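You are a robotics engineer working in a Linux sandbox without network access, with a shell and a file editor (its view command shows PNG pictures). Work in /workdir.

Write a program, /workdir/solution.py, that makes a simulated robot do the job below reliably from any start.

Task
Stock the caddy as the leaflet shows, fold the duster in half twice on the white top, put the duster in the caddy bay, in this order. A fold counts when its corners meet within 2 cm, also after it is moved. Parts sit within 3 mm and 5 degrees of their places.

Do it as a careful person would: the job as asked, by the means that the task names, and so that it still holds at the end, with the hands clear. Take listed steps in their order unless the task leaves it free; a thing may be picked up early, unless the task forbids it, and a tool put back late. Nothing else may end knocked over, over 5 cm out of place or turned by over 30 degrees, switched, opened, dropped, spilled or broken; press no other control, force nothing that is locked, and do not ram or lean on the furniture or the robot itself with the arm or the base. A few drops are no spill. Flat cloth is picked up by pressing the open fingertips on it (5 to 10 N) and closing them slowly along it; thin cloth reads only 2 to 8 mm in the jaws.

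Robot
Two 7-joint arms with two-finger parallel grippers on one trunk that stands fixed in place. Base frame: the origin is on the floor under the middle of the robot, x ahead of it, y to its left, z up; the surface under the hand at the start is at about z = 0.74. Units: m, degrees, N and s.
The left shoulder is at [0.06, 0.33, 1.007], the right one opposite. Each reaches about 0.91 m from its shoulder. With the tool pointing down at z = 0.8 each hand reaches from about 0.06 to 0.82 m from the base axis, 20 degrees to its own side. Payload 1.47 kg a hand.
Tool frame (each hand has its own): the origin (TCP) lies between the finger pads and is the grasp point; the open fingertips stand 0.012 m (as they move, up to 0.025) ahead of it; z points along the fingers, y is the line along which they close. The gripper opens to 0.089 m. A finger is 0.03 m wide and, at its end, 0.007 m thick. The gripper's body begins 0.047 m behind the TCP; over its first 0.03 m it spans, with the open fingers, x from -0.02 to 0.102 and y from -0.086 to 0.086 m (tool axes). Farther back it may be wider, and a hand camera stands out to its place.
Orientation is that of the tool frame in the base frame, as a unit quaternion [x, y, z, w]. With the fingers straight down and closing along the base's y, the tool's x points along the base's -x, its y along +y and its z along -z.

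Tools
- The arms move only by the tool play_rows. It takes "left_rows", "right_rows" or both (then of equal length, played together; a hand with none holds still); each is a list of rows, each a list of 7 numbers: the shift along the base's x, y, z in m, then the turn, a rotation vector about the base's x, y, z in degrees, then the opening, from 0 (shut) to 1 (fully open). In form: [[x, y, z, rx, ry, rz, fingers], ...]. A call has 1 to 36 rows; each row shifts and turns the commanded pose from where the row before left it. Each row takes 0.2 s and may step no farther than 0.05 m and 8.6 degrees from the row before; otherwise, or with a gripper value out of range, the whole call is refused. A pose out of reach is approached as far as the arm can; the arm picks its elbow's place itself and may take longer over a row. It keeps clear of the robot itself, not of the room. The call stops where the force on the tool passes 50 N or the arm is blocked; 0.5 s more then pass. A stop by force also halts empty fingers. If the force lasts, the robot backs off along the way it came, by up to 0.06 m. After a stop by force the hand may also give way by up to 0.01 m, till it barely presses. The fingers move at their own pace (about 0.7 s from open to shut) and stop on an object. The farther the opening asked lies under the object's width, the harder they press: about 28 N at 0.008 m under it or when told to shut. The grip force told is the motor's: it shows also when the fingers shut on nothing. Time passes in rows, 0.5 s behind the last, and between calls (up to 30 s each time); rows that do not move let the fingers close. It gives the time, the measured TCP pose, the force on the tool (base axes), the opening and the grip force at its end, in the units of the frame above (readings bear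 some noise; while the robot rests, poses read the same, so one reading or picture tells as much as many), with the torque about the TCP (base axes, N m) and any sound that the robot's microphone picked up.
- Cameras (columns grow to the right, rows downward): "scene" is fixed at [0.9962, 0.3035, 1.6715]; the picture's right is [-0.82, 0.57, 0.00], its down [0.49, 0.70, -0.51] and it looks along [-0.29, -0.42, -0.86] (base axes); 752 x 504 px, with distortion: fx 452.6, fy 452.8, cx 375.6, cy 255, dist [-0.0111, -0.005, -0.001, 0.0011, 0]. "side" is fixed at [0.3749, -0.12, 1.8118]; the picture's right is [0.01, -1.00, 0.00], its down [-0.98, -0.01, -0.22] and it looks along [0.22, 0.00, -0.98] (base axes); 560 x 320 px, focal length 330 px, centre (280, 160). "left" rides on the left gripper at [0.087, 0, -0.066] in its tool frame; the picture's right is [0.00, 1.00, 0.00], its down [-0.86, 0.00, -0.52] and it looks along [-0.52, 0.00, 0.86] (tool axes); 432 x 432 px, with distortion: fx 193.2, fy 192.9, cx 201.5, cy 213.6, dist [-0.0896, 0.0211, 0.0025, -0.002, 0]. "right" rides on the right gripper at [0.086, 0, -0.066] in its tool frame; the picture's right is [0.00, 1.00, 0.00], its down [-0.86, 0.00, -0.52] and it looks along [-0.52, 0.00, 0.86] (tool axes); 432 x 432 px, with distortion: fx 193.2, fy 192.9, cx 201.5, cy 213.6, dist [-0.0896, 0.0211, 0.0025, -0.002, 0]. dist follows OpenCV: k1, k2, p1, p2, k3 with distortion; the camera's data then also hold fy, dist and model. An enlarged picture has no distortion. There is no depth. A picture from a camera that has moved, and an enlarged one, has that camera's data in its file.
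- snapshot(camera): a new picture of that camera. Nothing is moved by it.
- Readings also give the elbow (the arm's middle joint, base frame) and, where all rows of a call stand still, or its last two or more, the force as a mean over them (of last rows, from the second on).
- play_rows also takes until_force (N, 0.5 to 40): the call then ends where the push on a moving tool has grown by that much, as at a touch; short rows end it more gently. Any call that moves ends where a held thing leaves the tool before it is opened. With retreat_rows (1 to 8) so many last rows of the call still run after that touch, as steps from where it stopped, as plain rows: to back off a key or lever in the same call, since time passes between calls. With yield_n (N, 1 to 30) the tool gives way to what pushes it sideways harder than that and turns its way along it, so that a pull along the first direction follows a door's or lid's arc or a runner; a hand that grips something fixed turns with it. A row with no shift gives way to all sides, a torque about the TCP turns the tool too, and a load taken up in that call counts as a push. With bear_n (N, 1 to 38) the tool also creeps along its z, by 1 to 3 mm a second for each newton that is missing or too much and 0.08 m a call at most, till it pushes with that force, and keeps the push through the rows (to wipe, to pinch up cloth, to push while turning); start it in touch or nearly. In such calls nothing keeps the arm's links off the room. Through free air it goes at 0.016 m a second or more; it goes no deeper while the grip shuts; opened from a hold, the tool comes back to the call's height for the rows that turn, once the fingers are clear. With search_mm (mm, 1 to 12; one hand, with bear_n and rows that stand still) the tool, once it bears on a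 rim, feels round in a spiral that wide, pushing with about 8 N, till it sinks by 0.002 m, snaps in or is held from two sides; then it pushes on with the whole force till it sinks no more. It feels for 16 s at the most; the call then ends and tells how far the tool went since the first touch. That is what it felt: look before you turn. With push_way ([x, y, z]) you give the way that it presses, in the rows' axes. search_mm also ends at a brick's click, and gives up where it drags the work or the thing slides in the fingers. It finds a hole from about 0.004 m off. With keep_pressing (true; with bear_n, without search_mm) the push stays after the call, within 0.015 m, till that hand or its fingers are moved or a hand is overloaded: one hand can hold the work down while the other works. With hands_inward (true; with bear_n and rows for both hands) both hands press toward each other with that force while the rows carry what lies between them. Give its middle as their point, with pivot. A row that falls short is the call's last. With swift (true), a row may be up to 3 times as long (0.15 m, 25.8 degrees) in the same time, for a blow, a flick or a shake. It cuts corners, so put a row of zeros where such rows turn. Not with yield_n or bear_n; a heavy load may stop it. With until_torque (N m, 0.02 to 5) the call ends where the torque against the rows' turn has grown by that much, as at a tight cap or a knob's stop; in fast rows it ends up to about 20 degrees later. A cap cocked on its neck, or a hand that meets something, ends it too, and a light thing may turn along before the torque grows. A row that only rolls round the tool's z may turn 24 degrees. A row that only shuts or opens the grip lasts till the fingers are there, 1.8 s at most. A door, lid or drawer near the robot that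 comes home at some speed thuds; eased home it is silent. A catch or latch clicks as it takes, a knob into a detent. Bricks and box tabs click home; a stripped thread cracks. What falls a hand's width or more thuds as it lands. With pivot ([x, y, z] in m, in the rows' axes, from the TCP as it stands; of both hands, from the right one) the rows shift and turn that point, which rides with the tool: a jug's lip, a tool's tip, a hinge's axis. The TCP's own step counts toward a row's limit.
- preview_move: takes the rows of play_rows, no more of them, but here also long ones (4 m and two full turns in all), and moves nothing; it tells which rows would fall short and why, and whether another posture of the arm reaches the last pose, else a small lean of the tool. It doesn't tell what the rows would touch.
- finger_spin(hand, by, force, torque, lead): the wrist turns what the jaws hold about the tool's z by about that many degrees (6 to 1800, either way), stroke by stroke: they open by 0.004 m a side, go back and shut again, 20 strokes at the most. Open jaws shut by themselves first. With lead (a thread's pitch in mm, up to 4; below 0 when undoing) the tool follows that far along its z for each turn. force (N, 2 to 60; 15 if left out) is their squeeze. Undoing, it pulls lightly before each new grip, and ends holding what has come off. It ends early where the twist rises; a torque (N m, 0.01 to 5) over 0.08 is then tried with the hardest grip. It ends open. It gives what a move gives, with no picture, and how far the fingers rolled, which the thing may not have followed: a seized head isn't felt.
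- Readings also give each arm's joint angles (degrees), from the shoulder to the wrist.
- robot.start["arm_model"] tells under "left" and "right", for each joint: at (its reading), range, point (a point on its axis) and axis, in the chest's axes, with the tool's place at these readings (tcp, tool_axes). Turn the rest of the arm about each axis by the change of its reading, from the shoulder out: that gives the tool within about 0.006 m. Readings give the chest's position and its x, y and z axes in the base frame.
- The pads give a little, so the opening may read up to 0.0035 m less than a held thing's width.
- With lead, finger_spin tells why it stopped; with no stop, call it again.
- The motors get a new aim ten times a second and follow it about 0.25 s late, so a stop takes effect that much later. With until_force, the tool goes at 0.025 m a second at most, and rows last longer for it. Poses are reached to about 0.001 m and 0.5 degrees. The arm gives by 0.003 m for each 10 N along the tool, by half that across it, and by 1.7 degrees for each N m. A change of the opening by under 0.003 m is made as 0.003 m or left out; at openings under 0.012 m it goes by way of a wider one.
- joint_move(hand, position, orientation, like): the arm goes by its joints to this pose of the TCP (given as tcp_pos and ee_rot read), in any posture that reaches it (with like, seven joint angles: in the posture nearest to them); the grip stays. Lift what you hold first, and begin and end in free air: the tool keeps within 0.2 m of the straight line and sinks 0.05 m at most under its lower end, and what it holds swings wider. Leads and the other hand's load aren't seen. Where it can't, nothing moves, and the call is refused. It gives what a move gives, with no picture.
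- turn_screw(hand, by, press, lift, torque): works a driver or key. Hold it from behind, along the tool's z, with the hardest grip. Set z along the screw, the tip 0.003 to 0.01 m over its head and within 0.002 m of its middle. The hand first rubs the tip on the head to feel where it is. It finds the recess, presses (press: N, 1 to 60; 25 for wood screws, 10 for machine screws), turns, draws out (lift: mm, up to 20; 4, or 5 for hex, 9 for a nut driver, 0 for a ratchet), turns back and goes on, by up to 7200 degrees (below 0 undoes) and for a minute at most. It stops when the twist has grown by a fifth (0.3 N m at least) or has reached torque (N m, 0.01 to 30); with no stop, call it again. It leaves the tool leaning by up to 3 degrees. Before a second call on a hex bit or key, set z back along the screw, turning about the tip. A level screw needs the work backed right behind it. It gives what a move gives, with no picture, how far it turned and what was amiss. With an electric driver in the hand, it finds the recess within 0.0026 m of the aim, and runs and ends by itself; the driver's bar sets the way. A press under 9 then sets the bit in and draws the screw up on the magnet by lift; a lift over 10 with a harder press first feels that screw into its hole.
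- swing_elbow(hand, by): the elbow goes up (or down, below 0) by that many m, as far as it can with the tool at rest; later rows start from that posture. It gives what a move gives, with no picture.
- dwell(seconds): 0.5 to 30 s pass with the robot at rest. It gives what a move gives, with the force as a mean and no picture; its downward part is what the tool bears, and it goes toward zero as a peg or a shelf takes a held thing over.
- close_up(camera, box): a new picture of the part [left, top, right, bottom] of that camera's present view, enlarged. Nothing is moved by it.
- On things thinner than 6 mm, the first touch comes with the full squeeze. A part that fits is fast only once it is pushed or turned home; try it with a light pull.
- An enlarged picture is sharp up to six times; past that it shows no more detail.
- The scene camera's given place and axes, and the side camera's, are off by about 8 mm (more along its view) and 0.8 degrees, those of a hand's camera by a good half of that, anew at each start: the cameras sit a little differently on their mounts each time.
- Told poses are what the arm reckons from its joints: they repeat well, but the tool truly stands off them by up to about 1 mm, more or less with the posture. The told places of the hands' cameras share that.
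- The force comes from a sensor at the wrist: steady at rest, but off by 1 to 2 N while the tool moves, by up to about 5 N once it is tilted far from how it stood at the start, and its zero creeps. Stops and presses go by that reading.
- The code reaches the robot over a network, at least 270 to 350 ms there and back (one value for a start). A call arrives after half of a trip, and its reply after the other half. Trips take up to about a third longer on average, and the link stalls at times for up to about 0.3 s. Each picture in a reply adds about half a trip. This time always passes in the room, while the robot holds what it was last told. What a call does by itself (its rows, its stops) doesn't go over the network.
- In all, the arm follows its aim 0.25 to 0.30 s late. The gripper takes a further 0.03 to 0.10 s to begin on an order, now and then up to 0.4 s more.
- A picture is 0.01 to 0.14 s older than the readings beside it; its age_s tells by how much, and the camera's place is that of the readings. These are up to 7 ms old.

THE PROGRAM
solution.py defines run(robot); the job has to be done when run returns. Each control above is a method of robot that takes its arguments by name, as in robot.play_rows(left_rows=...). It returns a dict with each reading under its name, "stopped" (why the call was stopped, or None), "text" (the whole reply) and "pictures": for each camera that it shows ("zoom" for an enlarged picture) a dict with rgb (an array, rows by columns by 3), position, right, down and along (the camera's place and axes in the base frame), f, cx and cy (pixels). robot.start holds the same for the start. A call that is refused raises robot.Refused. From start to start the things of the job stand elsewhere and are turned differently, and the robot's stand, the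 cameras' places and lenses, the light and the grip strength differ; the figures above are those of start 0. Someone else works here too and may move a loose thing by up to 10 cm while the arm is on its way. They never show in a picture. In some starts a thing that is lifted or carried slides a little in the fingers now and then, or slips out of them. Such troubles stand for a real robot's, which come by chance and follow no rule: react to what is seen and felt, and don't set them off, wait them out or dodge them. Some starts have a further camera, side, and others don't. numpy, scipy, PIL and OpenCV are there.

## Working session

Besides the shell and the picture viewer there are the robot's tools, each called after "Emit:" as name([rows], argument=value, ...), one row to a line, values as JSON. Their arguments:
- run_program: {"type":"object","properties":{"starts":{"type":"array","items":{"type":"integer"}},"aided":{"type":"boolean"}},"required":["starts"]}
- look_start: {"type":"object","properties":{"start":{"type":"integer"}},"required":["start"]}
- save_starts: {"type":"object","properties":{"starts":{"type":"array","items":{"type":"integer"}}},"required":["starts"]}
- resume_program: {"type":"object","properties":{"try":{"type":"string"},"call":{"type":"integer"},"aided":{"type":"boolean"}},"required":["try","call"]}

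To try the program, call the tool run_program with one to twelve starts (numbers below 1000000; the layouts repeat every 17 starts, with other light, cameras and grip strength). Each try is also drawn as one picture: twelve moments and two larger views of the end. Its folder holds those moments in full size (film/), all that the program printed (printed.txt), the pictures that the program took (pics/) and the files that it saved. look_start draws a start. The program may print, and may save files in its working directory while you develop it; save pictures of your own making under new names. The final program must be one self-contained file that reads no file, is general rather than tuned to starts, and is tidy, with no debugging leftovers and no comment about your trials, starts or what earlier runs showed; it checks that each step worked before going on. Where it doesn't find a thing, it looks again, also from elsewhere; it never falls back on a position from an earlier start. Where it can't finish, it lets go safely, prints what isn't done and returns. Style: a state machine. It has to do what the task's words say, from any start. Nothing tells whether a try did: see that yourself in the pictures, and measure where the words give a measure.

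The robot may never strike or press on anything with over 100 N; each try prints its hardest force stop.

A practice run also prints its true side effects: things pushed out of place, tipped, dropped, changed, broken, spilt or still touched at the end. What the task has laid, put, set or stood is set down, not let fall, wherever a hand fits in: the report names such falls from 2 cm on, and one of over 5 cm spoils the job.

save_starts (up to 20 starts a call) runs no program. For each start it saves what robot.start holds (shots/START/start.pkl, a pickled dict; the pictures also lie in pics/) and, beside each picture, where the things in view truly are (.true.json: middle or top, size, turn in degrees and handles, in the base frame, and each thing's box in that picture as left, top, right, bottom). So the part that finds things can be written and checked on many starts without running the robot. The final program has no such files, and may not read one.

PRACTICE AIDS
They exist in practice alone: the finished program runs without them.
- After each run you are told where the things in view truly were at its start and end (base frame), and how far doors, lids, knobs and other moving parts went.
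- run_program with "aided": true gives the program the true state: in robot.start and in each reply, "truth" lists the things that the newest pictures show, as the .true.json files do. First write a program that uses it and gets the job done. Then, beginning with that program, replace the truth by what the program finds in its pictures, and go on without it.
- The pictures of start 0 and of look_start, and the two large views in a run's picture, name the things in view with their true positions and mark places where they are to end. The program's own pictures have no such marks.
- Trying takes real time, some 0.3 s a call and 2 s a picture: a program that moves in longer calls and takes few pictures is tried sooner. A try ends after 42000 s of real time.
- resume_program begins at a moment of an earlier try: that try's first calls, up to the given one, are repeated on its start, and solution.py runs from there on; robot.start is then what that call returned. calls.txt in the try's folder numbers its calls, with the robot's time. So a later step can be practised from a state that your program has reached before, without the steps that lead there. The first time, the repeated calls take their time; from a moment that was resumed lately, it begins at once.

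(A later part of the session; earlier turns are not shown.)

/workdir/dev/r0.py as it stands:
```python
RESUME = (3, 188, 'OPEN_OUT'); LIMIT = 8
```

View /workdir/v/a.png

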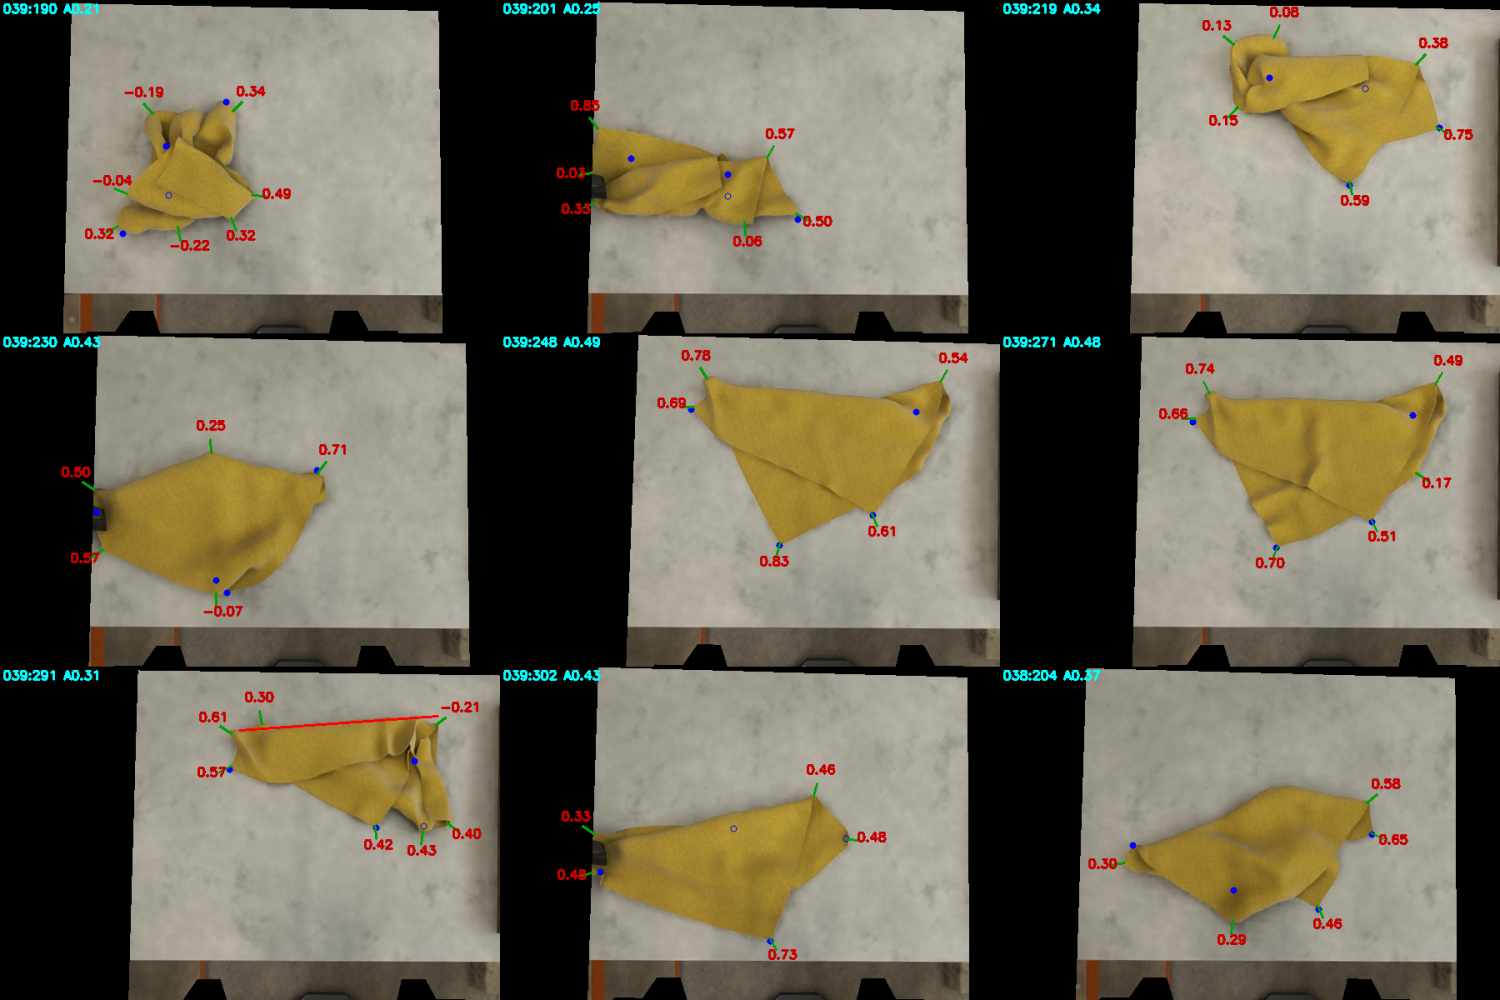

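```bash
cd /workdir/dev; ls; wc -l base.py cam.py caddy.py parts.py rig.py stock.py cloth.py fold.py main.py dbg.py res.py r0.py r1.py; cat go mk ll show
```

```text
base.py
caddy.py
cam.py
cloth.py
dbg.py
e1.py
e2.py
e3.py
e4.py
e5.py
fold.py
go
lg
ll
main.py
mk
mont.py
off.py
parts.py
r0.py
r1.py
res.py
rig.py
show
stock.py
t1.py
t2.py
t3.py
t4.py
t5.py
t6.py
x1.py
x10.py
x11.py
x12.py
x13.py
x14.py
x15.py
x16.py
x17.py
x18.py
x19.py
x2.py
x3.py
x4.py
x5.py
x6.py
x7.py
x8.py
x9.py
    60 base.py
   153 cam.py
   153 caddy.py
   226 parts.py
   176 rig.py
   461 stock.py
   114 cloth.py
   373 fold.py
   204 main.py
    44 dbg.py
   102 res.py
     1 r0.py
    33 r1.py
  2100 total
#!/bin/bash
# go start call STATE limit
cd /workdir/dev; echo "RESUME = ($1, $2, '$3'); LIMIT = ${4:-8}" > r0.py
./mk base.py cam.py caddy.py parts.py rig.py stock.py cloth.py fold.py main.py dbg.py res.py r0.py r1.py
#!/bin/bash
cd /workdir/dev; cat "$@" > ../solution.py; python3 -m py_compile ../solution.py && date
#!/bin/bash
# compact log
cat /workdir/runs/$1*/log.txt | sed -E 's/ J\[[^]]*\]//g; s/ +/ /g; s/(\.[0-9]{3})[0-9]+/\1/g; s/play_ t/t/; s/\], \[/][/g; s/\b0\././g; s/, /,/g' | grep -E "${2:-.}" | cut -c1-${3:-190}
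#!/usr/bin/env python3
import sys,glob
sys.path.insert(0,'/workdir/dev')
from mont import mont
# show cols height run:n,n,a-b ...
fs=[];names=[]
for a in sys.argv[3:]:
    run,ns=a.split(':'); d=glob.glob(f'/workdir/runs/{run}')+glob.glob(f'/workdir/runs/{run}*'); d=d[0]
    for n in ns.split(','):
        for k in (range(int(n.split('-')[0]),int(n.split('-')[1])+1) if '-' in n else [int(n)]):
            for f in glob.glob(f'{d}/c/{k:03d}.png')[:1]: fs.append(f); names.append(f"{run.split('start')[-1]}:{k}")
mont(fs,int(sys.argv[1]),int(sys.argv[2]),names=names)
```

```bash
cd /workdir/dev; cat base.py cloth.py main.py
```

```text
import collections
import contextlib
import enum
import functools
import itertools
import math
import time

import cv2
import numpy as np
from scipy import ndimage, optimize
from scipy.spatial.transform import Rotation

UP = np.array([0.0, 0.0, 1.0])
FULL_GAP = 0.0889
SIDES = ("left", "right")
OUTWARD = {"left": 1, "right": -1}
LEAN = 30.0


def unit(v):
    v = np.asarray(v, float)
    return v / max(np.linalg.norm(v), 1e-12)


def heading(yaw):
    return np.array([math.cos(math.radians(yaw)), math.sin(math.radians(yaw)), 0.0])


def bearing_of(v):
    return math.degrees(math.atan2(v[1], v[0]))


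def wrap(angle, period=360.0):
    return (angle + period / 2) % period - period / 2


def at_height(p, z):
    return np.array([p[0], p[1], z], float)


def turn(rotvec_deg):
    return Rotation.from_rotvec(rotvec_deg, degrees=True).as_matrix()


def turn_between(a, b):
    return Rotation.from_matrix(b @ a.T).as_rotvec(degrees=True)


def tool_axes(yaw, lean=0.0, roll=0.0):
    """Tool axes with the camera on the side of `yaw` and the fingers leaning that way by `lean`."""
    h, t = heading(yaw), math.radians(lean)
    z = math.sin(t) * h - math.cos(t) * UP
    x = math.cos(t) * h + math.sin(t) * UP
    return turn(h * roll) @ np.column_stack([x, np.cross(z, x), z])


def tip_length(gap):
    """How far the fingertips stand ahead of the TCP at this opening."""
    return 0.012 + math.sqrt(0.055 ** 2 - (gap / 2 - 0.009) ** 2) - 0.042


# ---------------------------------------------------------------- seeing the duster

SQUARE = 0.336

Edge = collections.namedtuple("Edge", "middle along inward length")
Tip = collections.namedtuple("Tip", "point way merit")
Box = collections.namedtuple("Box", "middle yaw size outer lack")


def is_yellow(view):
    return view.yellow > 0.17


class Outline:
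    """The duster's silhouette on a level; its area is zero if the views do not show it."""

    def __init__(self, views, level):
        self.views, self.level, self.plan = views, level, Plan([0.3, -0.7], [1.1, 0.6], 0.002)
        cover, seen = self.plan.mean(views, level, is_yellow)
        labels, _ = ndimage.label(cover > 0.5)
        sizes = np.bincount(labels.ravel())[1:] * self.plan.step ** 2
        self.area = sizes.max(initial=0.0) * (sizes.max(initial=0.0) > 0.005)
        if self.area:
            mask = ndimage.binary_fill_holes(labels == sizes.argmax() + 1)
            self.whole = bool(seen[ndimage.binary_dilation(mask, iterations=2)].all())
            self.middle = at_height(self.plan.xy[mask].mean(0), 0.0)
            inside, outside = ndimage.distance_transform_edt(mask), ndimage.distance_transform_edt(~mask)
            self.depths = ndimage.gaussian_filter(np.where(mask, inside - 0.5, 0.5 - outside), 0.7) * self.plan.step
            cells = max(cv2.findContours(mask.astype(np.uint8), cv2.RETR_EXTERNAL, cv2.CHAIN_APPROX_NONE)[0], key=len)
            self.rim = np.pad(self.plan.place(cells[:, 0, ::-1]), ((0, 0), (0, 1)))

    def depth(self, points):
        """How far points lie within the outline; below zero outside it."""
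        points = np.asarray(points, float)
        return self.plan.read(self.depths, points.reshape(-1, 3)).reshape(points.shape[:-1])

    def span(self, point, way):
        """Where a line through the point first enters the outline and last leaves it."""
        steps = np.arange(-0.4, 0.4, 0.0005)
        inside = steps[self.depth(point + steps[:, None] * way) > 0]
        return np.array([inside[0], inside[-1]]) if len(inside) else np.zeros(2)

    def vertices(self, tolerance):
        hull = cv2.convexHull(self.rim[:, :2].astype(np.float32))
        return np.pad(cv2.approxPolyDP(hull, tolerance, True)[:, 0].astype(float), ((0, 0), (0, 1)))

    def full_edges(self):
        """The straight stretches that are as long as a side of the duster and have square ends."""
        vertices = self.vertices(0.012)
        for a, b in zip(vertices, np.roll(vertices, 1, 0)):
            middle, along, half = (a + b) / 2, unit(b - a), math.dist(a, b) / 2
            if half < 0.1:
                continue
            for reach in (0.016, 0.009, 0.006):
                inward = np.cross(along, UP) * np.sign(np.cross(along, UP) @ (self.middle - middle))
                s, t = (self.rim - middle) @ along, (self.rim - middle) @ inward
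                near = (np.abs(t) < reach) & (np.abs(s) < half - 0.012)
                if near.sum() > 20:
                    slope, offset = np.polyfit(s[near], t[near], 1)
                    middle, along = middle + offset * inward, unit(along + slope * inward)
            middle = middle - inward * self.plan.step / 2
            first, second = (self.span(middle + d * inward, along) for d in (0.018, 0.048))
            ends = 1.6 * first - 0.6 * second
            edge = Edge(middle + ends.mean() * along, along, inward, ends[1] - ends[0])
            line = edge.middle + np.linspace(-0.45, 0.45, 30)[:, None] * edge.length * along
            if (abs(edge.length - SQUARE + 0.01) < 0.035 and np.abs(first - second).max() < 0.012
                    and np.abs(self.depth(line)).max() < 0.02):
                yield edge

    def box(self):
        """The rectangle that fits the outline, the size of the one that holds it all, and how far the rim falls short."""
        middle, _, yaw = cv2.minAreaRect(self.rim[:, :2].astype(np.float32) * 1000)

        def local(p):
            return (self.rim[:, :2] - p[:2]) @ turn([0, 0, p[2]])[:2, :2]

        start = np.array([*np.divide(middle, 1000), wrap(yaw, 90), 0, 0])
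        start[3:] = np.ptp(local(start), axis=0) / 2
        scale = np.array([0.001, 0.001, 0.5, 0.001, 0.001])
        fit, off = robust_fit(lambda p: (np.abs(local(p)) - p[3:]).max(1), start, scale, start, 30 * scale, 0.003)
        return Box(at_height(fit, 0.0), fit[2], 2 * fit[3:] + self.plan.step, 2 * start[3:] + self.plan.step, -off.min())

    def tips(self):
        """The points that stand out, each with the way it points and how much it looks like a free, flat corner."""
        light = np.log(self.plan.mean(self.views, self.level, lambda view: view.light)[0] + 0.02)
        creases = np.hypot(*np.gradient(ndimage.gaussian_filter(light, 0.7)))
        rings = self.rim[:, None, None] + np.array([0.016, 0.032, 0.05])[:, None, None] * spokes(48)
        inside = self.depth(rings) > 0
        shares = inside.mean(2)
        sharpness = ndimage.gaussian_filter1d(shares.mean(1), 1.0, mode="wrap")
        found = []
        for i in np.flatnonzero((sharpness == ndimage.minimum_filter1d(sharpness, 25, mode="wrap")) & (sharpness < 0.44)):
            patch = (np.linalg.norm(self.plan.xy - self.rim[i, :2], axis=-1) < 0.06) & (self.depths > 0.006)
            if patch.sum() > 20:
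                rough = np.sqrt(np.mean(creases[patch] ** 2))
                merit = 0.7 + 2 * min(math.dist(self.rim[i], self.middle), 0.15) - 4 * np.abs(shares[i] - 0.25).mean() - 8 * rough
                found.append(Tip(self.rim[i], unit(self.rim[i] - rings[i][inside[i]].mean(0)), merit))
        return sorted(found, key=lambda tip: -tip.merit)

    def foothold(self, target, closing, gap, margin):
        """The place nearest to the target at which both open fingertips stand on the duster, or None."""
        places = Plan(target - 0.07, target + 0.07, 0.002).at(0.0).reshape(-1, 3)
        places = places[np.minimum(*(self.depth(places + s * gap * closing) for s in (0.5, -0.5))) > margin]
        return places[np.linalg.norm(places - target, axis=1).argmin()] if len(places) else None

    def agreement(self, view, place):
        """The share of the surroundings of a place in which a newer view shows the duster where this outline has it."""
        points = Plan(place - 0.09, place + 0.09, 0.004).at(self.level)
        depth = self.depth(points)
        telling = view.clear(points) & (np.abs(depth) > 0.008) & (np.abs(depth) < 0.035)
        same = (view.sample(is_yellow(view).astype(np.float32), points) > 0.5) == (depth > 0)
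        return same[telling].mean() if telling.any() else 1.0


# ---------------------------------------------------------------- the job

class State(enum.Enum):
    FIND_CADDY = enum.auto()
    STOCK = enum.auto()
    CHECK_STOCK = enum.auto()
    OPEN_OUT = enum.auto()
    FOLD_ONCE = enum.auto()
    FOLD_TWICE = enum.auto()
    TURN_ROUND = enum.auto()
    STOW = enum.auto()
    CHECK_BAY = enum.auto()
    DONE = enum.auto()


STOCKING = (State.FIND_CADDY, State.STOCK, State.CHECK_STOCK)
PLACES = [(kind, index) for kind in KINDS for index in kind.seats]


class Job:
    """The state machine. Each state looks whether the step before has worked, acts, and names the next state."""

    SETBACKS, OPENINGS = 16, 30
    OVERHANG = 0.034

    def __init__(self, robot):
        self.rig = Rig(robot)
        self.bench = Bench(self.rig)
        self.stocker, self.folder = Stocker(self.bench), None
        self.state = State.FIND_CADDY
        self.setbacks, self.openings, self.repeats, self.lays = 0, 0, 0, 0

    def run(self):
        while self.state is not State.DONE and self.setbacks < self.SETBACKS and self.openings < self.OPENINGS:
            note("STATE", self.state.name, self.rig.state["time_s"])
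            try:
                following = getattr(self, self.state.name.lower())()
            except (Trouble, self.rig.robot.Refused) as trouble:
                print(f"{self.state.name}: {trouble}")
                note("TROUBLE", trouble)
                following = self.recover()
            self.repeats = self.repeats + 1 if following is self.state else 0
            self.state = following
        self.finish()

    def recover(self):
        """Frees the hands after a step that failed, and names the state to go on from."""
        self.setbacks += 1
        with contextlib.suppress(Trouble, self.rig.robot.Refused):
            self.free_hands()
            if self.state in STOCKING and self.bench.front:
                self.bench.survey(False)
        if self.state in STOCKING or not (self.folder.disturbed or self.repeats > 1):
            return self.state
        return State.OPEN_OUT

    def free_hands(self):
        if self.folder:
            self.folder.put_down()
        elif self.stocker.holds():
            self.stocker.put_aside()
        elif self.stocker.held:
            self.stocker.let_go()

    def finish(self):
        with contextlib.suppress(Trouble, self.rig.robot.Refused):
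            self.free_hands()
            for side in SIDES:
                self.bench.rise(side, 0.14)
                self.bench.park(side)
        missing = len(PLACES) - len(self.bench.seated)
        if missing:
            print(f"Not done: {missing} of the caddy's places are not stocked.")
        if self.state is not State.DONE:
            print("Not done: the duster is not folded twice and in the bay.")
        elif not missing:
            print("Done: the caddy is stocked and the duster lies folded in its bay.")

    def find_caddy(self):
        self.bench.find_caddy()
        self.bench.calibrate()
        self.bench.survey(False)
        return State.STOCK

    def stock(self):
        empty = [place for place in PLACES if place not in self.bench.seated]
        if not empty:
            return State.CHECK_STOCK
        kind, index = empty[0]
        part = self.stocker.choose(kind)
        if part is None:
            self.setbacks += 1
            self.bench.survey(True)
        elif part.lying:
            self.setbacks += 0.5
            self.stocker.right(part)
            self.bench.survey(False)
        else:
            self.stocker.pick(part)
            self.stocker.place(index)
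        return State.STOCK

    def check_stock(self):
        self.stocker.check()
        if len(self.bench.seated) < len(PLACES):
            self.setbacks += 1
            self.bench.survey(True)
            return State.STOCK
        self.folder, self.setbacks = Folder(self.bench), 0
        return State.OPEN_OUT

    def look(self, thickness=0.003):
        self.folder.disturbed = False
        return self.folder.look(thickness)

    def open_out(self, outline=None):
        """Lays the duster out by a whole edge if one lies free, else by two of its tips."""
        folder, outline = self.folder, outline or self.look()
        self.openings, self.lays = self.openings + 1, self.lays + 1
        share, whim = outline.area / SQUARE ** 2, min(0.02 * self.openings, 0.2)
        edges = sorted(outline.full_edges(), key=lambda edge: edge.middle[0]) if share > 0.57 and self.lays < 6 else []
        for spots in filter(None, (folder.edge_spots(outline, edge, 0.027, 0.008) for edge in edges)):
            note("BY EDGE")
            folder.pinch(outline, spots, 0.044)
            folder.lay_flat(0.0)
            return State.FOLD_ONCE
        outline = folder.look_closer(outline)
        spots = share > 0.45 and self.lays < 4 and folder.pair_spots(outline, whim)
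        if spots:
            note("BY PAIR")
            folder.pinch(outline, spots, 0.046, flat=False)
        else:
            note("BY DRAW")
            self.lays = 0
            if folder.draw_out(outline, whim) == folder.main:
                folder.release([folder.main], 0.05)
                return State.OPEN_OUT
            folder.take_second_tip(whim)
        folder.lay_flat(0.1)
        return State.FOLD_ONCE

    def fold_once(self):
        folder, outline = self.folder, self.look()
        for edge in outline.full_edges():
            spans = np.array([outline.span(edge.middle + depth * edge.inward, edge.along) for depth in (0.02, 0.1, 0.17, 0.23)])
            note("edge", bearing_of(edge.inward), edge.length, spans.round(3).tolist())
            spots = folder.edge_spots(outline, edge, SQUARE / 2, 0.01)
            if spots and edge.inward[0] > 0.95 and np.abs(np.abs(spans) - SQUARE / 2).max() < 0.008:
                folder.pinch(outline, spots, 0.044)
                folder.fold(0.0, 2)
                return State.FOLD_TWICE
        return self.open_out(outline)

    def folded(self, outline, width):
        """The outline's box if it is that of a neatly folded duster of this width, else None."""
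        box = outline.box()
        note("box", box.middle[:2], box.yaw, box.size, box.outer, box.lack)
        excess = box.outer - [SQUARE / 2, width]
        return box if excess.max() < 0.02 and (box.size - [SQUARE / 2, width]).min() > -0.008 and box.lack < 0.02 else None

    def fold_twice(self):
        folder, outline = self.folder, self.look()
        box = self.folded(outline, SQUARE)
        spots = box and box.size[0] < SQUARE / 2 + 0.006 and folder.cross_spots(box)
        if not spots:
            return self.open_out(outline)
        folder.pinch(outline, spots, 0.05)
        folder.fold(-0.04, 4)
        return State.TURN_ROUND

    def turn_round(self):
        """Turns the folded duster so that its open edges face the robot."""
        folder, outline = self.folder, self.look(0.006)
        box = self.folded(outline, SQUARE / 2)
        if not box:
            return self.open_out(outline)
        folder.shove(outline, box, 90 * folder.out, folder.square_on - box.yaw - 181 * folder.out, np.zeros(3))
        return State.STOW

    def stow(self):
        """Slides the open edges out over the top's edge, takes the duster by them and lays it in the bay."""
        folder, outline = self.folder, self.look(0.006)
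        box = self.folded(outline, SQUARE / 2)
        if not box or self.repeats > 5:
            return self.open_out(outline)
        shift = folder.place(box.size[0] / 2 - self.OVERHANG, -0.04, 0.0) - at_height(box.middle, self.bench.top)
        twist = folder.square_on - box.yaw
        if abs(shift[0]) > 0.005 or abs(shift[1]) > 0.03 or abs(twist) > 4:
            folder.shove(outline, box, box.yaw, twist, shift)
            return State.STOW
        folder.lay_in_bay(folder.take_overhang(outline, box))
        return State.CHECK_BAY

    def check_bay(self):
        outline = self.look(Caddy.FLOOR + 0.006)
        if self.folded(outline, SQUARE / 2) and self.bench.caddy.in_bay(outline.rim, -0.003).all():
            return State.DONE
        return self.open_out(outline)


def run(robot):
    Job(robot).run()
```

```bash
cd /workdir/dev; cat fold.py
```

```text
# ---------------------------------------------------------------- handling the duster

DOWN = [0.0, 0.0, -1.0]
PINCH_AHEAD = 0.022


class Pair:
    """Both hands as one body, placed by the point midway between their fingertips, a yaw and a forward lean."""

    def __init__(self, rig):
        self.rig = rig
        left, right = self.tips()
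        self.middle, self.half = (left + right) / 2, math.dist(left[:2], right[:2]) / 2
        self.yaw, self.lean = bearing_of(left - right) - 90, 0.0
        self.axes = {side: turn([0, 0, -self.yaw]) @ rig.axes(side) for side in SIDES}

    def tips(self):
        return [self.rig.pos(side) + PINCH_AHEAD * self.rig.axes(side)[:, 2] for side in SIDES]

    def splay(self, left, right):
        """From the next move on, the cameras face outward and the fingers lean inward by these angles."""
        self.axes = {"left": tool_axes(90, -left), "right": tool_axes(-90, -right)}

    def upright(self):
        """From the next move on, the fingers point straight down but for the pair's lean, with the cameras not facing inward."""
        for side, out in OUTWARD.items():
            outward = 90 + wrap(out * bearing_of(self.axes[side][:, 0]) - 90)
            self.axes[side] = tool_axes(out * np.clip(outward, 0, 90))

    def pose(self, side, middle, yaw, lean):
        axes = turn([0, 0, yaw]) @ turn([0, -lean, 0]) @ self.axes[side]
        return middle + OUTWARD[side] * self.half * heading(yaw + 90) - PINCH_AHEAD * axes[:, 2], axes

    def go(self, *way, **options):
        """Goes through (middle, yaw, lean) waypoints, turning in small steps so that the hands keep their distance."""
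        steps = []
        for middle, yaw, lean in way:
            count = max(1, math.ceil(abs(yaw - self.yaw) / 8))
            steps += zip(*(np.linspace(a, b, count + 1)[1:] for a, b in ((self.middle, middle), (self.yaw, yaw), (self.lean, lean))))
            self.middle, self.yaw, self.lean = middle, yaw, lean
        return self.rig.move(**{side: [self.pose(side, *step) for step in steps] for side in SIDES}, **options)

    def carry(self, *way, **options):
        stopped = self.go(*way, **options)
        if min(self.rig.gap(side) for side in SIDES) < 0.001:
            raise Slip("the duster slipped out of the fingers")
        if stopped and stopped != SHORT:
            raise Trouble("the hands were stopped on their way")

    def stretch(self, half):
        """Parts the hands until the cloth between them is just taut."""
        self.half = half
        self.go((self.middle, self.yaw, self.lean), until_force=2)
        self.half = math.dist(*self.tips()) / 2 - 0.004


class Folder:
    """Opens the duster out, folds it and puts it in the bay."""

    def __init__(self, bench):
        self.bench, self.rig = bench, bench.rig
        self.main = bench.hand
        self.other = "left" if self.main == "right" else "right"
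        self.out = OUTWARD[self.other]
        self.square_on = -math.degrees(math.atan(bench.front[1]))
        self.centre = bench.caddy.origin[1] + 0.395 * self.out
        self.seen_at = self.centre + 0.1 * self.out
        self.disturbed, self.dice = False, np.random.default_rng(0)

    def place(self, depth, aside, height):
        """A point by its distance behind the top's edge, from the work's centre line away from the caddy, and over the top."""
        y = self.centre + aside * self.out
        return np.array([self.bench.front[0] + self.bench.front[1] * y + depth, y, self.bench.top + height])

    def holds(self, side):
        return self.rig.asked[side] < 0.001 < self.rig.gap(side)

    def view(self, depth, y):
        eye = at_height(self.place(depth, (y - self.centre) * self.out, 0), self.bench.top + 0.34)
        corners = at_height(eye, self.bench.top) + [[0.33, 0.27, 0], [-0.12, -0.27, 0]]
        return self.bench.look_down(eye, 0, corners)

    def seen_from(self):
        """The y at which the camera is as nearly over the duster as it gets beside the other hand."""
        return self.out * min(self.seen_at * self.out, self.centre * self.out + 0.12)

    def look(self, thickness=0.003):
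        """The duster's outline, from more places if the first view does not show all of it."""
        views = []
        for depth, y in ((0.05, self.seen_from()), (0.16, self.centre + 0.12 * self.out), (0.0, self.centre - 0.1 * self.out),
                         (0.1, self.bench.caddy.origin[1])):
            views.append(self.view(depth, y))
            outline = Outline(views, self.bench.top + thickness)
            if outline.area and outline.whole:
                break
        if not outline.area:
            raise Trouble("the duster was not found")
        note("outline", round(outline.area / SQUARE ** 2, 2), outline.whole, outline.middle[:2])
        self.seen_at = outline.middle[1]
        return outline

    def look_closer(self, outline):
        """Adds a view from above the duster's far side, which trims off what only seems to be covered by raised folds."""
        view = self.view(min(self.bench.inland(outline.rim).max() - 0.04, 0.26), self.seen_from())
        closer = Outline(outline.views + [view], outline.level)
        return closer if closer.area else outline

    def touch_pose(self, place, yaw, lean, gap):
        """The pose in which the open fingertips stand on the top around a place."""
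        axes = tool_axes(yaw, lean)
        corner = -0.014 * np.clip(lean / 11.5, -1, 1)
        return at_height(place, self.bench.top) - axes @ [corner, 0, tip_length(gap)], axes

    def reach(self, side, place, yaw, leans=(0, 8, -8, 16, -16, 25, -25, 35, -35)):
        """A pinch at this place as (place, yaw, lean), as upright as the arm allows. None if it cannot be made."""
        if place is None or self.bench.inland(place) < 0.012:
            return None
        if self.bench.caddy.distance(place) < 0.045 and not self.bench.caddy.in_bay(place, 0.05):
            return None
        for lean in leans:
            tcp, axes = self.touch_pose(place, yaw, lean, 0.05)
            if min(self.rig.slack(side, tcp + up * UP, axes) for up in (0, 0.09)) > 0.004:
                return place, yaw, lean
        return None

    def hover(self, side, spot, gap):
        """Brings the open fingers over a spot. A hand that has to turn far does so well to its own side."""
        tcp, axes = self.touch_pose(*spot, gap)
        if abs(spot[1]) > 125:
            beside = tcp + [-0.03, 0.14 * OUTWARD[side], 0.12]
            self.bench.travel(beside, tool_axes(100 * np.sign(spot[1])), gap, side)
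            self.bench.travel(beside - [0, 0.05 * OUTWARD[side], 0.03], axes, gap, side)
        self.bench.travel(tcp + 0.08 * UP, axes, gap, side)

    def pinch(self, outline, spots, gap, flat=True):
        """Presses the open fingertips on the cloth and closes them along it; a hand that misses tries again, wider."""
        rig = self.rig
        if self.main in spots:
            self.hover(self.main, spots[self.main], gap)
        else:
            self.bench.park(self.main)
        if self.other in spots:
            self.hover(self.other, spots[self.other], gap)
        for side, spot in spots.items():
            agreement = outline.agreement(rig.look(side), spot[0])
            note("pinch", side, spot[0][:2], spot[1], spot[2], agreement)
            if agreement < (0.85 if flat else 0.6):
                raise Trouble("the duster was no longer where it had been seen")
        for wider in (0.0, 0.008, 0.016):
            if wider:
                rig.move(**{side: [(rig.pos(side) + 0.012 * UP, None, gap + wider)] for side in spots}, least=3)
                places = {side: outline.foothold(place, heading(yaw + 90), gap + wider, 0.006) for side, (place, yaw, _) in spots.items()}
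                spots = {side: spot if places[side] is None else (places[side], *spot[1:]) for side, spot in spots.items()}
            poses = {side: self.touch_pose(*spot, gap + wider) for side, spot in spots.items()}
            way = {side: [(tcp + 0.008 * UP, axes)] for side, (tcp, axes) in poses.items()}
            if rig.move(**way, speed=0.1, **({} if flat else dict(until_force=7))):
                for side in spots:
                    rig.go(side, *way[side], until_force=7)
            rig.move(**{side: [(None,)] for side in spots}, least=3, bear_n=8, push_way=DOWN)
            rig.move(**{side: [(None, None, 0.0)] for side in spots}, least=5, bear_n=8, push_way=DOWN)
            rig.move(**{side: [(rig.pos(side) + 0.008 * UP,)] for side in spots}, settle=2)
            spots = {side: spot for side, spot in spots.items() if not self.holds(side)}
            if not spots:
                self.disturbed = True
                return
        raise Trouble("the fingers did not get hold of the duster")

    def release(self, sides, gap, back=0.0):
        """Opens the fingers, draws them back along their length and parks the hands."""
        rig = self.rig
        rig.move(**{side: [(None, None, gap)] for side in sides}, least=4)
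        clear = {side: rig.pos(side) - back * rig.axes(side)[:, 2] for side in sides}
        rig.move(**{side: [(p,), (p + 0.08 * UP,)] for side, p in clear.items()}, speed=0.09)
        for side in sides:
            self.bench.park(side)

    def put_down(self):
        """Sets down whatever is held of the duster, on the free part of the top, and clears the hands away."""
        rig, holding = self.rig, [side for side in SIDES if self.holds(side)]
        for side in SIDES:
            if side not in holding:
                self.bench.rise(side, 0.12)
                self.bench.park(side)
        if holding:
            tips = np.mean([rig.pos(side) + PINCH_AHEAD * rig.axes(side)[:, 2] for side in holding], axis=0)
            goal = self.place(0.17, 0.04, 0.02)
            with contextlib.suppress(Slip):
                if self.disturbed:
                    rig.move(**{side: [(rig.pos(side) + at_height(goal - tips, max(goal[2] + 0.06 - tips[2], 0)),)]
                                for side in holding}, speed=0.12)
                    down = goal[2] + 0.03 - max(tips[2], goal[2] + 0.06)
                    rig.move(**{side: [(rig.pos(side) + down * UP,)] for side in holding}, speed=0.12)
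                    rig.move(**{side: [(rig.pos(side) - 0.03 * UP,)] for side in holding}, until_force=4)
            self.release(holding, 0.04)

    def tip_spots(self, outline, side, tip):
        """The ways in which a hand can pinch a tip, as (merit, spot), the best first."""
        found = []
        for yaw in OUTWARD[side] * np.arange(-60, 121, 15):
            closing = heading(yaw + 90)
            spot = self.reach(side, outline.foothold(tip.point, closing, 0.046, 0.006), yaw)
            if spot:
                deepest = max(math.dist(tip.point, spot[0] + s * closing) for s in (0.023, -0.023))
                found.append((tip.merit - 8 * max(deepest - 0.055, 0) - 0.3 * max(0.7 - abs(closing @ tip.way), 0)
                              - 0.002 * abs(spot[2]) - 0.0005 * abs(yaw - 50 * OUTWARD[side]), spot))
        return sorted(found, key=lambda way: -way[0])

    def hands_fit(self, *poses):
        """Whether two hands and their wrists keep clear of each other."""
        hands = [tcp + hand_points(0.06) @ axes.T for tcp, axes in poses]
        wrists = [tcp - np.linspace(0.1, 0.25, 4)[:, None] * axes[:, 2] for tcp, axes in poses]
        return all(np.linalg.norm(a[:, None] - b, axis=-1).min() > room for (a, b), room in ((hands, 0.05), (wrists, 0.15)))

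    def tips_of(self, outline, whim):
        """The outline's tips; `whim` brings chance into their merits, so that a failed choice is not repeated for ever."""
        tips = [tip._replace(merit=tip.merit + whim * self.dice.normal()) for tip in outline.tips()]
        note("tips", [(t.point[:2].round(3).tolist(), round(float(t.merit), 2)) for t in tips])
        return tips

    def pair_spots(self, outline, whim):
        """Pinches on two clean tips that lie about as far apart as two corners do, or None."""
        tips = self.tips_of(outline, whim)
        ways = [[(tip, *way) for tip in tips for way in self.tip_spots(outline, side, tip)[:5] if way[0] > 0.62] for side in SIDES]
        pairs = [(merit_a + merit_b, left, right) for (a, merit_a, left), (b, merit_b, right) in itertools.product(*ways)
                 if 0.17 < math.dist(a.point, b.point) < 1.1 * SQUARE and unit(left[0] - right[0])[1] > 0.35]
        for _, *spots in sorted(pairs, key=lambda pair: -pair[0]):
            if self.hands_fit(*(self.touch_pose(*spot, 0.05) for spot in spots)):
                return dict(zip(SIDES, spots))
        return None

    def draw_out(self, outline, whim):
        """Lets the duster hang by one tip and draws it out along the top, away from the caddy. Gives the holding hand."""
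        rig, tips = self.rig, self.tips_of(outline, whim) + [Tip(outline.middle, heading(90), -1.0)]
        ways = [(merit + 0.5 * (side == self.other), side, spot) for side in SIDES for tip in tips
                for merit, spot in self.tip_spots(outline, side, tip)[:1]]
        if not ways:
            raise Trouble("the duster lies out of reach")
        _, side, spot = max(ways, key=lambda way: way[0])
        self.pinch(outline, {side: spot}, 0.046, flat=False)
        end, lean = (self.place(0.15, 0.32, 0.04), 10) if side == self.other else (self.place(0.15, 0.12, 0.04), 35)
        lifted, high = rig.pos(side) + 0.16 * UP, tool_axes(self.square_on, 45)
        rig.go(side, (lifted, tool_axes(rig.azimuth(side, lifted), 30)), (self.place(0.11, -0.13, 0.45), high), speed=0.16, settle=3)
        rig.go(side, (end + [0, -0.06 * self.out, 0.025], tool_axes(rig.azimuth(side, end), lean)), (end,), speed=0.13)
        self.seen_at = self.centre + 0.06 * self.out
        if not self.holds(side):
            raise Slip("the duster slipped out of the fingers")
        return side

    def take_second_tip(self, whim):
        """With one tip held and the rest drawn out, pinches a tip at the side; the farthest is the opposite corner."""
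        outline = Outline([self.view(0.05, self.seen_at)], self.bench.top + 0.006)
        if not outline.area:
            raise Trouble("the duster was not found")
        holding = self.rig.pos(self.other), self.rig.axes(self.other)
        held = at_height(holding[0], 0.0)
        tail = max(outline.rim, key=lambda point: math.dist(point, held))
        note("tail", tail[:2], math.dist(tail, held))
        opposite = np.interp(math.dist(tail, held), (0.29, 0.35), (0.0, 0.7))
        ways = [(merit - opposite * (math.dist(tip.point, tail) < 0.06) - 3 * max(0.24 - math.dist(tip.point, held), 0), spot)
                for tip in self.tips_of(outline, whim) if math.dist(tip.point, held) > 0.17
                for merit, spot in self.tip_spots(outline, self.main, tip)]
        for _, spot in sorted(ways, key=lambda way: -way[0]):
            if self.hands_fit(holding, self.touch_pose(*spot, 0.05)):
                return self.pinch(outline, {self.main: spot}, 0.046, flat=False)
        raise Trouble("no second tip of the duster could be reached")

    def edge_spots(self, outline, edge, depth, inset):
        """Pinches for both hands at the ends of a line that runs `depth` within an edge. None if out of reach."""
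        along = edge.along * np.sign(edge.along[1])
        middle = edge.middle + depth * edge.inward
        low, high = outline.span(middle, along)
        spots = {"left": self.reach("left", middle + (high - inset) * along, bearing_of(along)),
                 "right": self.reach("right", middle + (low + inset) * along, bearing_of(-along))}
        return spots if all(spots.values()) and along[1] > 0.3 else None

    def lay_flat(self, shift):
        """Hangs the duster from both hands before the top's edge and draws it over that edge onto the top."""
        pair, yaw = Pair(self.rig), self.square_on
        pair.half = max(pair.half - 0.012, 0.08)
        pair.carry((pair.middle + 0.05 * UP, pair.yaw, 0), speed=0.12)
        pair.upright()
        pair.carry((self.place(0.076, shift / 2, 0.375), yaw, 45), speed=0.15)
        pair.stretch(0.24)
        note("stretched", pair.half * 2)
        aside = pair.half - 0.16 + shift
        pair.carry((self.place(-0.035, aside, 0.32), yaw, 30), (self.place(-0.042, aside, 0.16), yaw, 10), speed=0.13)
        pair.carry((self.place(0.088, aside, 0.068), yaw, 10), (self.place(0.283, aside, 0.024), yaw, 25),
                   (self.place(0.29, aside, 0.014), yaw, 25), speed=0.1)
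        self.release(SIDES, 0.04)
        self.seen_at = self.place(0, aside, 0)[1]

    def fold(self, aside, layers):
        """Lifts the pinched middle line, so that the halves hang together, and lays them down toward the robot."""
        pair, yaw = Pair(self.rig), self.square_on
        pair.half -= 0.001
        lifted = at_height(pair.middle - 0.02 * heading(yaw), self.bench.top + 0.185)
        pair.carry((pair.middle + 0.03 * UP, pair.yaw, 0), (lifted, pair.yaw, 0 if layers > 2 else 20), speed=0.08)
        note("lifted")
        pair.carry((self.place(0.27, aside, 0.185), yaw, 50), speed=0.08, spin=25, settle=3)
        note("hanging")
        rest = 0.014 + 0.0015 * layers
        pair.carry((self.place(0.24, aside, 0.145), yaw, 50), (self.place(0.09, aside, rest + 0.018), yaw, 50),
                   (self.place(0.05, aside, rest), yaw, 50), speed=0.08)
        self.release(SIDES, 0.016 + 0.002 * layers, 0.06)
        self.seen_at = self.place(0, aside, 0)[1]

    def cross_spots(self, box):
        """Pinches at both ends of the halved duster's short middle line, one hand behind the other."""
        way = heading(box.yaw)
        far = self.main if abs(box.middle[1] - self.centre) < 0.05 else ("left" if box.middle[1] > 0 else "right")
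        near = "left" if far == "right" else "right"
        spots = {near: self.reach(near, box.middle - (box.size[0] / 2 - 0.015) * way, box.yaw + 180 * OUTWARD[near], (-25, -30)),
                 far: self.reach(far, box.middle + (box.size[0] / 2 - 0.02) * way, box.yaw, (0, 4, 8, 12))}
        return spots if all(spots.values()) else None

    def shove(self, outline, box, yaw, twist, shift):
        """Presses the open fingertips on the folded duster and turns and slides it on the top."""
        rig, side, gap = self.rig, self.main, 0.08
        spot = self.reach(side, box.middle, yaw, (0,))
        if not spot:
            raise Trouble("the folded duster lies out of reach")
        self.hover(side, spot, gap)
        if outline.agreement(rig.look(side), box.middle) < 0.85:
            raise Trouble("the duster was no longer where it had been seen")
        rig.go(side, (self.touch_pose(*spot, gap)[0] + 0.01 * UP,), speed=0.1)
        rig.go(side, (None,), least=3, bear_n=5, push_way=DOWN)
        self.disturbed, start = True, rig.pos(side)
        way = [(start + t * shift, tool_axes(yaw + t * twist)) for t in (0.5, 1.0)]
        stopped = rig.go(side, *way, speed=0.05, spin=25, bear_n=5, push_way=DOWN)
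        rig.go(side, (rig.pos(side) + 0.015 * UP, None, FULL_GAP), (rig.pos(side) + 0.09 * UP,))
        if stopped:
            raise Trouble("the duster could not be shifted")

    def take_overhang(self, outline, box):
        """Takes the edges that stand out over the top's edge by their faces, with both hands. Gives the pair."""
        rig, yaw = self.rig, self.square_on
        aside = (box.middle[1] - self.centre) * self.out
        for side in SIDES:
            self.bench.park(side)
        pair = Pair(rig)
        pair.splay(*(20, 12)[::self.out])
        rig.move(**{side: [(None, None, 0.07)] for side in SIDES})
        pair.half, pair.yaw = 0.13, yaw
        pair.go((self.place(-0.02, aside, 0.15), yaw, 60))
        pair.half = 0.065
        if pair.go((self.place(-0.026, aside, 0.07), yaw, 65), speed=0.12):
            raise Trouble("the hands did not get to the top's edge")
        if outline.agreement(rig.look(self.main), box.middle) < 0.8:
            raise Trouble("the duster was no longer where it had been seen")
        pair.go((self.place(-0.026, aside, 0.002), yaw, 65), (self.place(-0.008, aside, 0.003), yaw, 65), speed=0.08)
        self.disturbed = True
        rig.move(**{side: [(None, None, 0.0)] for side in SIDES}, least=6, settle=2)
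        if not all(self.holds(side) for side in SIDES):
            raise Trouble("the fingers did not get hold of the duster")
        pair.carry((self.place(0.003, aside, 0.04), yaw, 65), (self.place(0.083, aside, 0.14), yaw, 65),
                   (self.place(0.12, aside, 0.2), yaw, 65), speed=0.08)
        return pair

    def lay_in_bay(self, pair):
        """Carries the hanging duster over the bay and lays it in from the far wall toward the near one."""
        caddy = self.bench.caddy

        def over_bay(ahead, height, lean):
            return caddy.world([Caddy.BAY_MIDDLE + ahead, 0.01 * self.out, height - Caddy.BLOCK]), caddy.yaw, lean

        pair.splay(*(32, 3)[::self.out])
        pair.carry(over_bay(0.05, 0.2, 65), speed=0.1, settle=2)
        note("over bay")
        pair.carry(over_bay(0.05, 0.145, 65), over_bay(-0.028, 0.055, 48), over_bay(-0.057, 0.027, 28), speed=0.06)
        self.release(SIDES, 0.022, 0.06)
        self.seen_at = caddy.origin[1]
```

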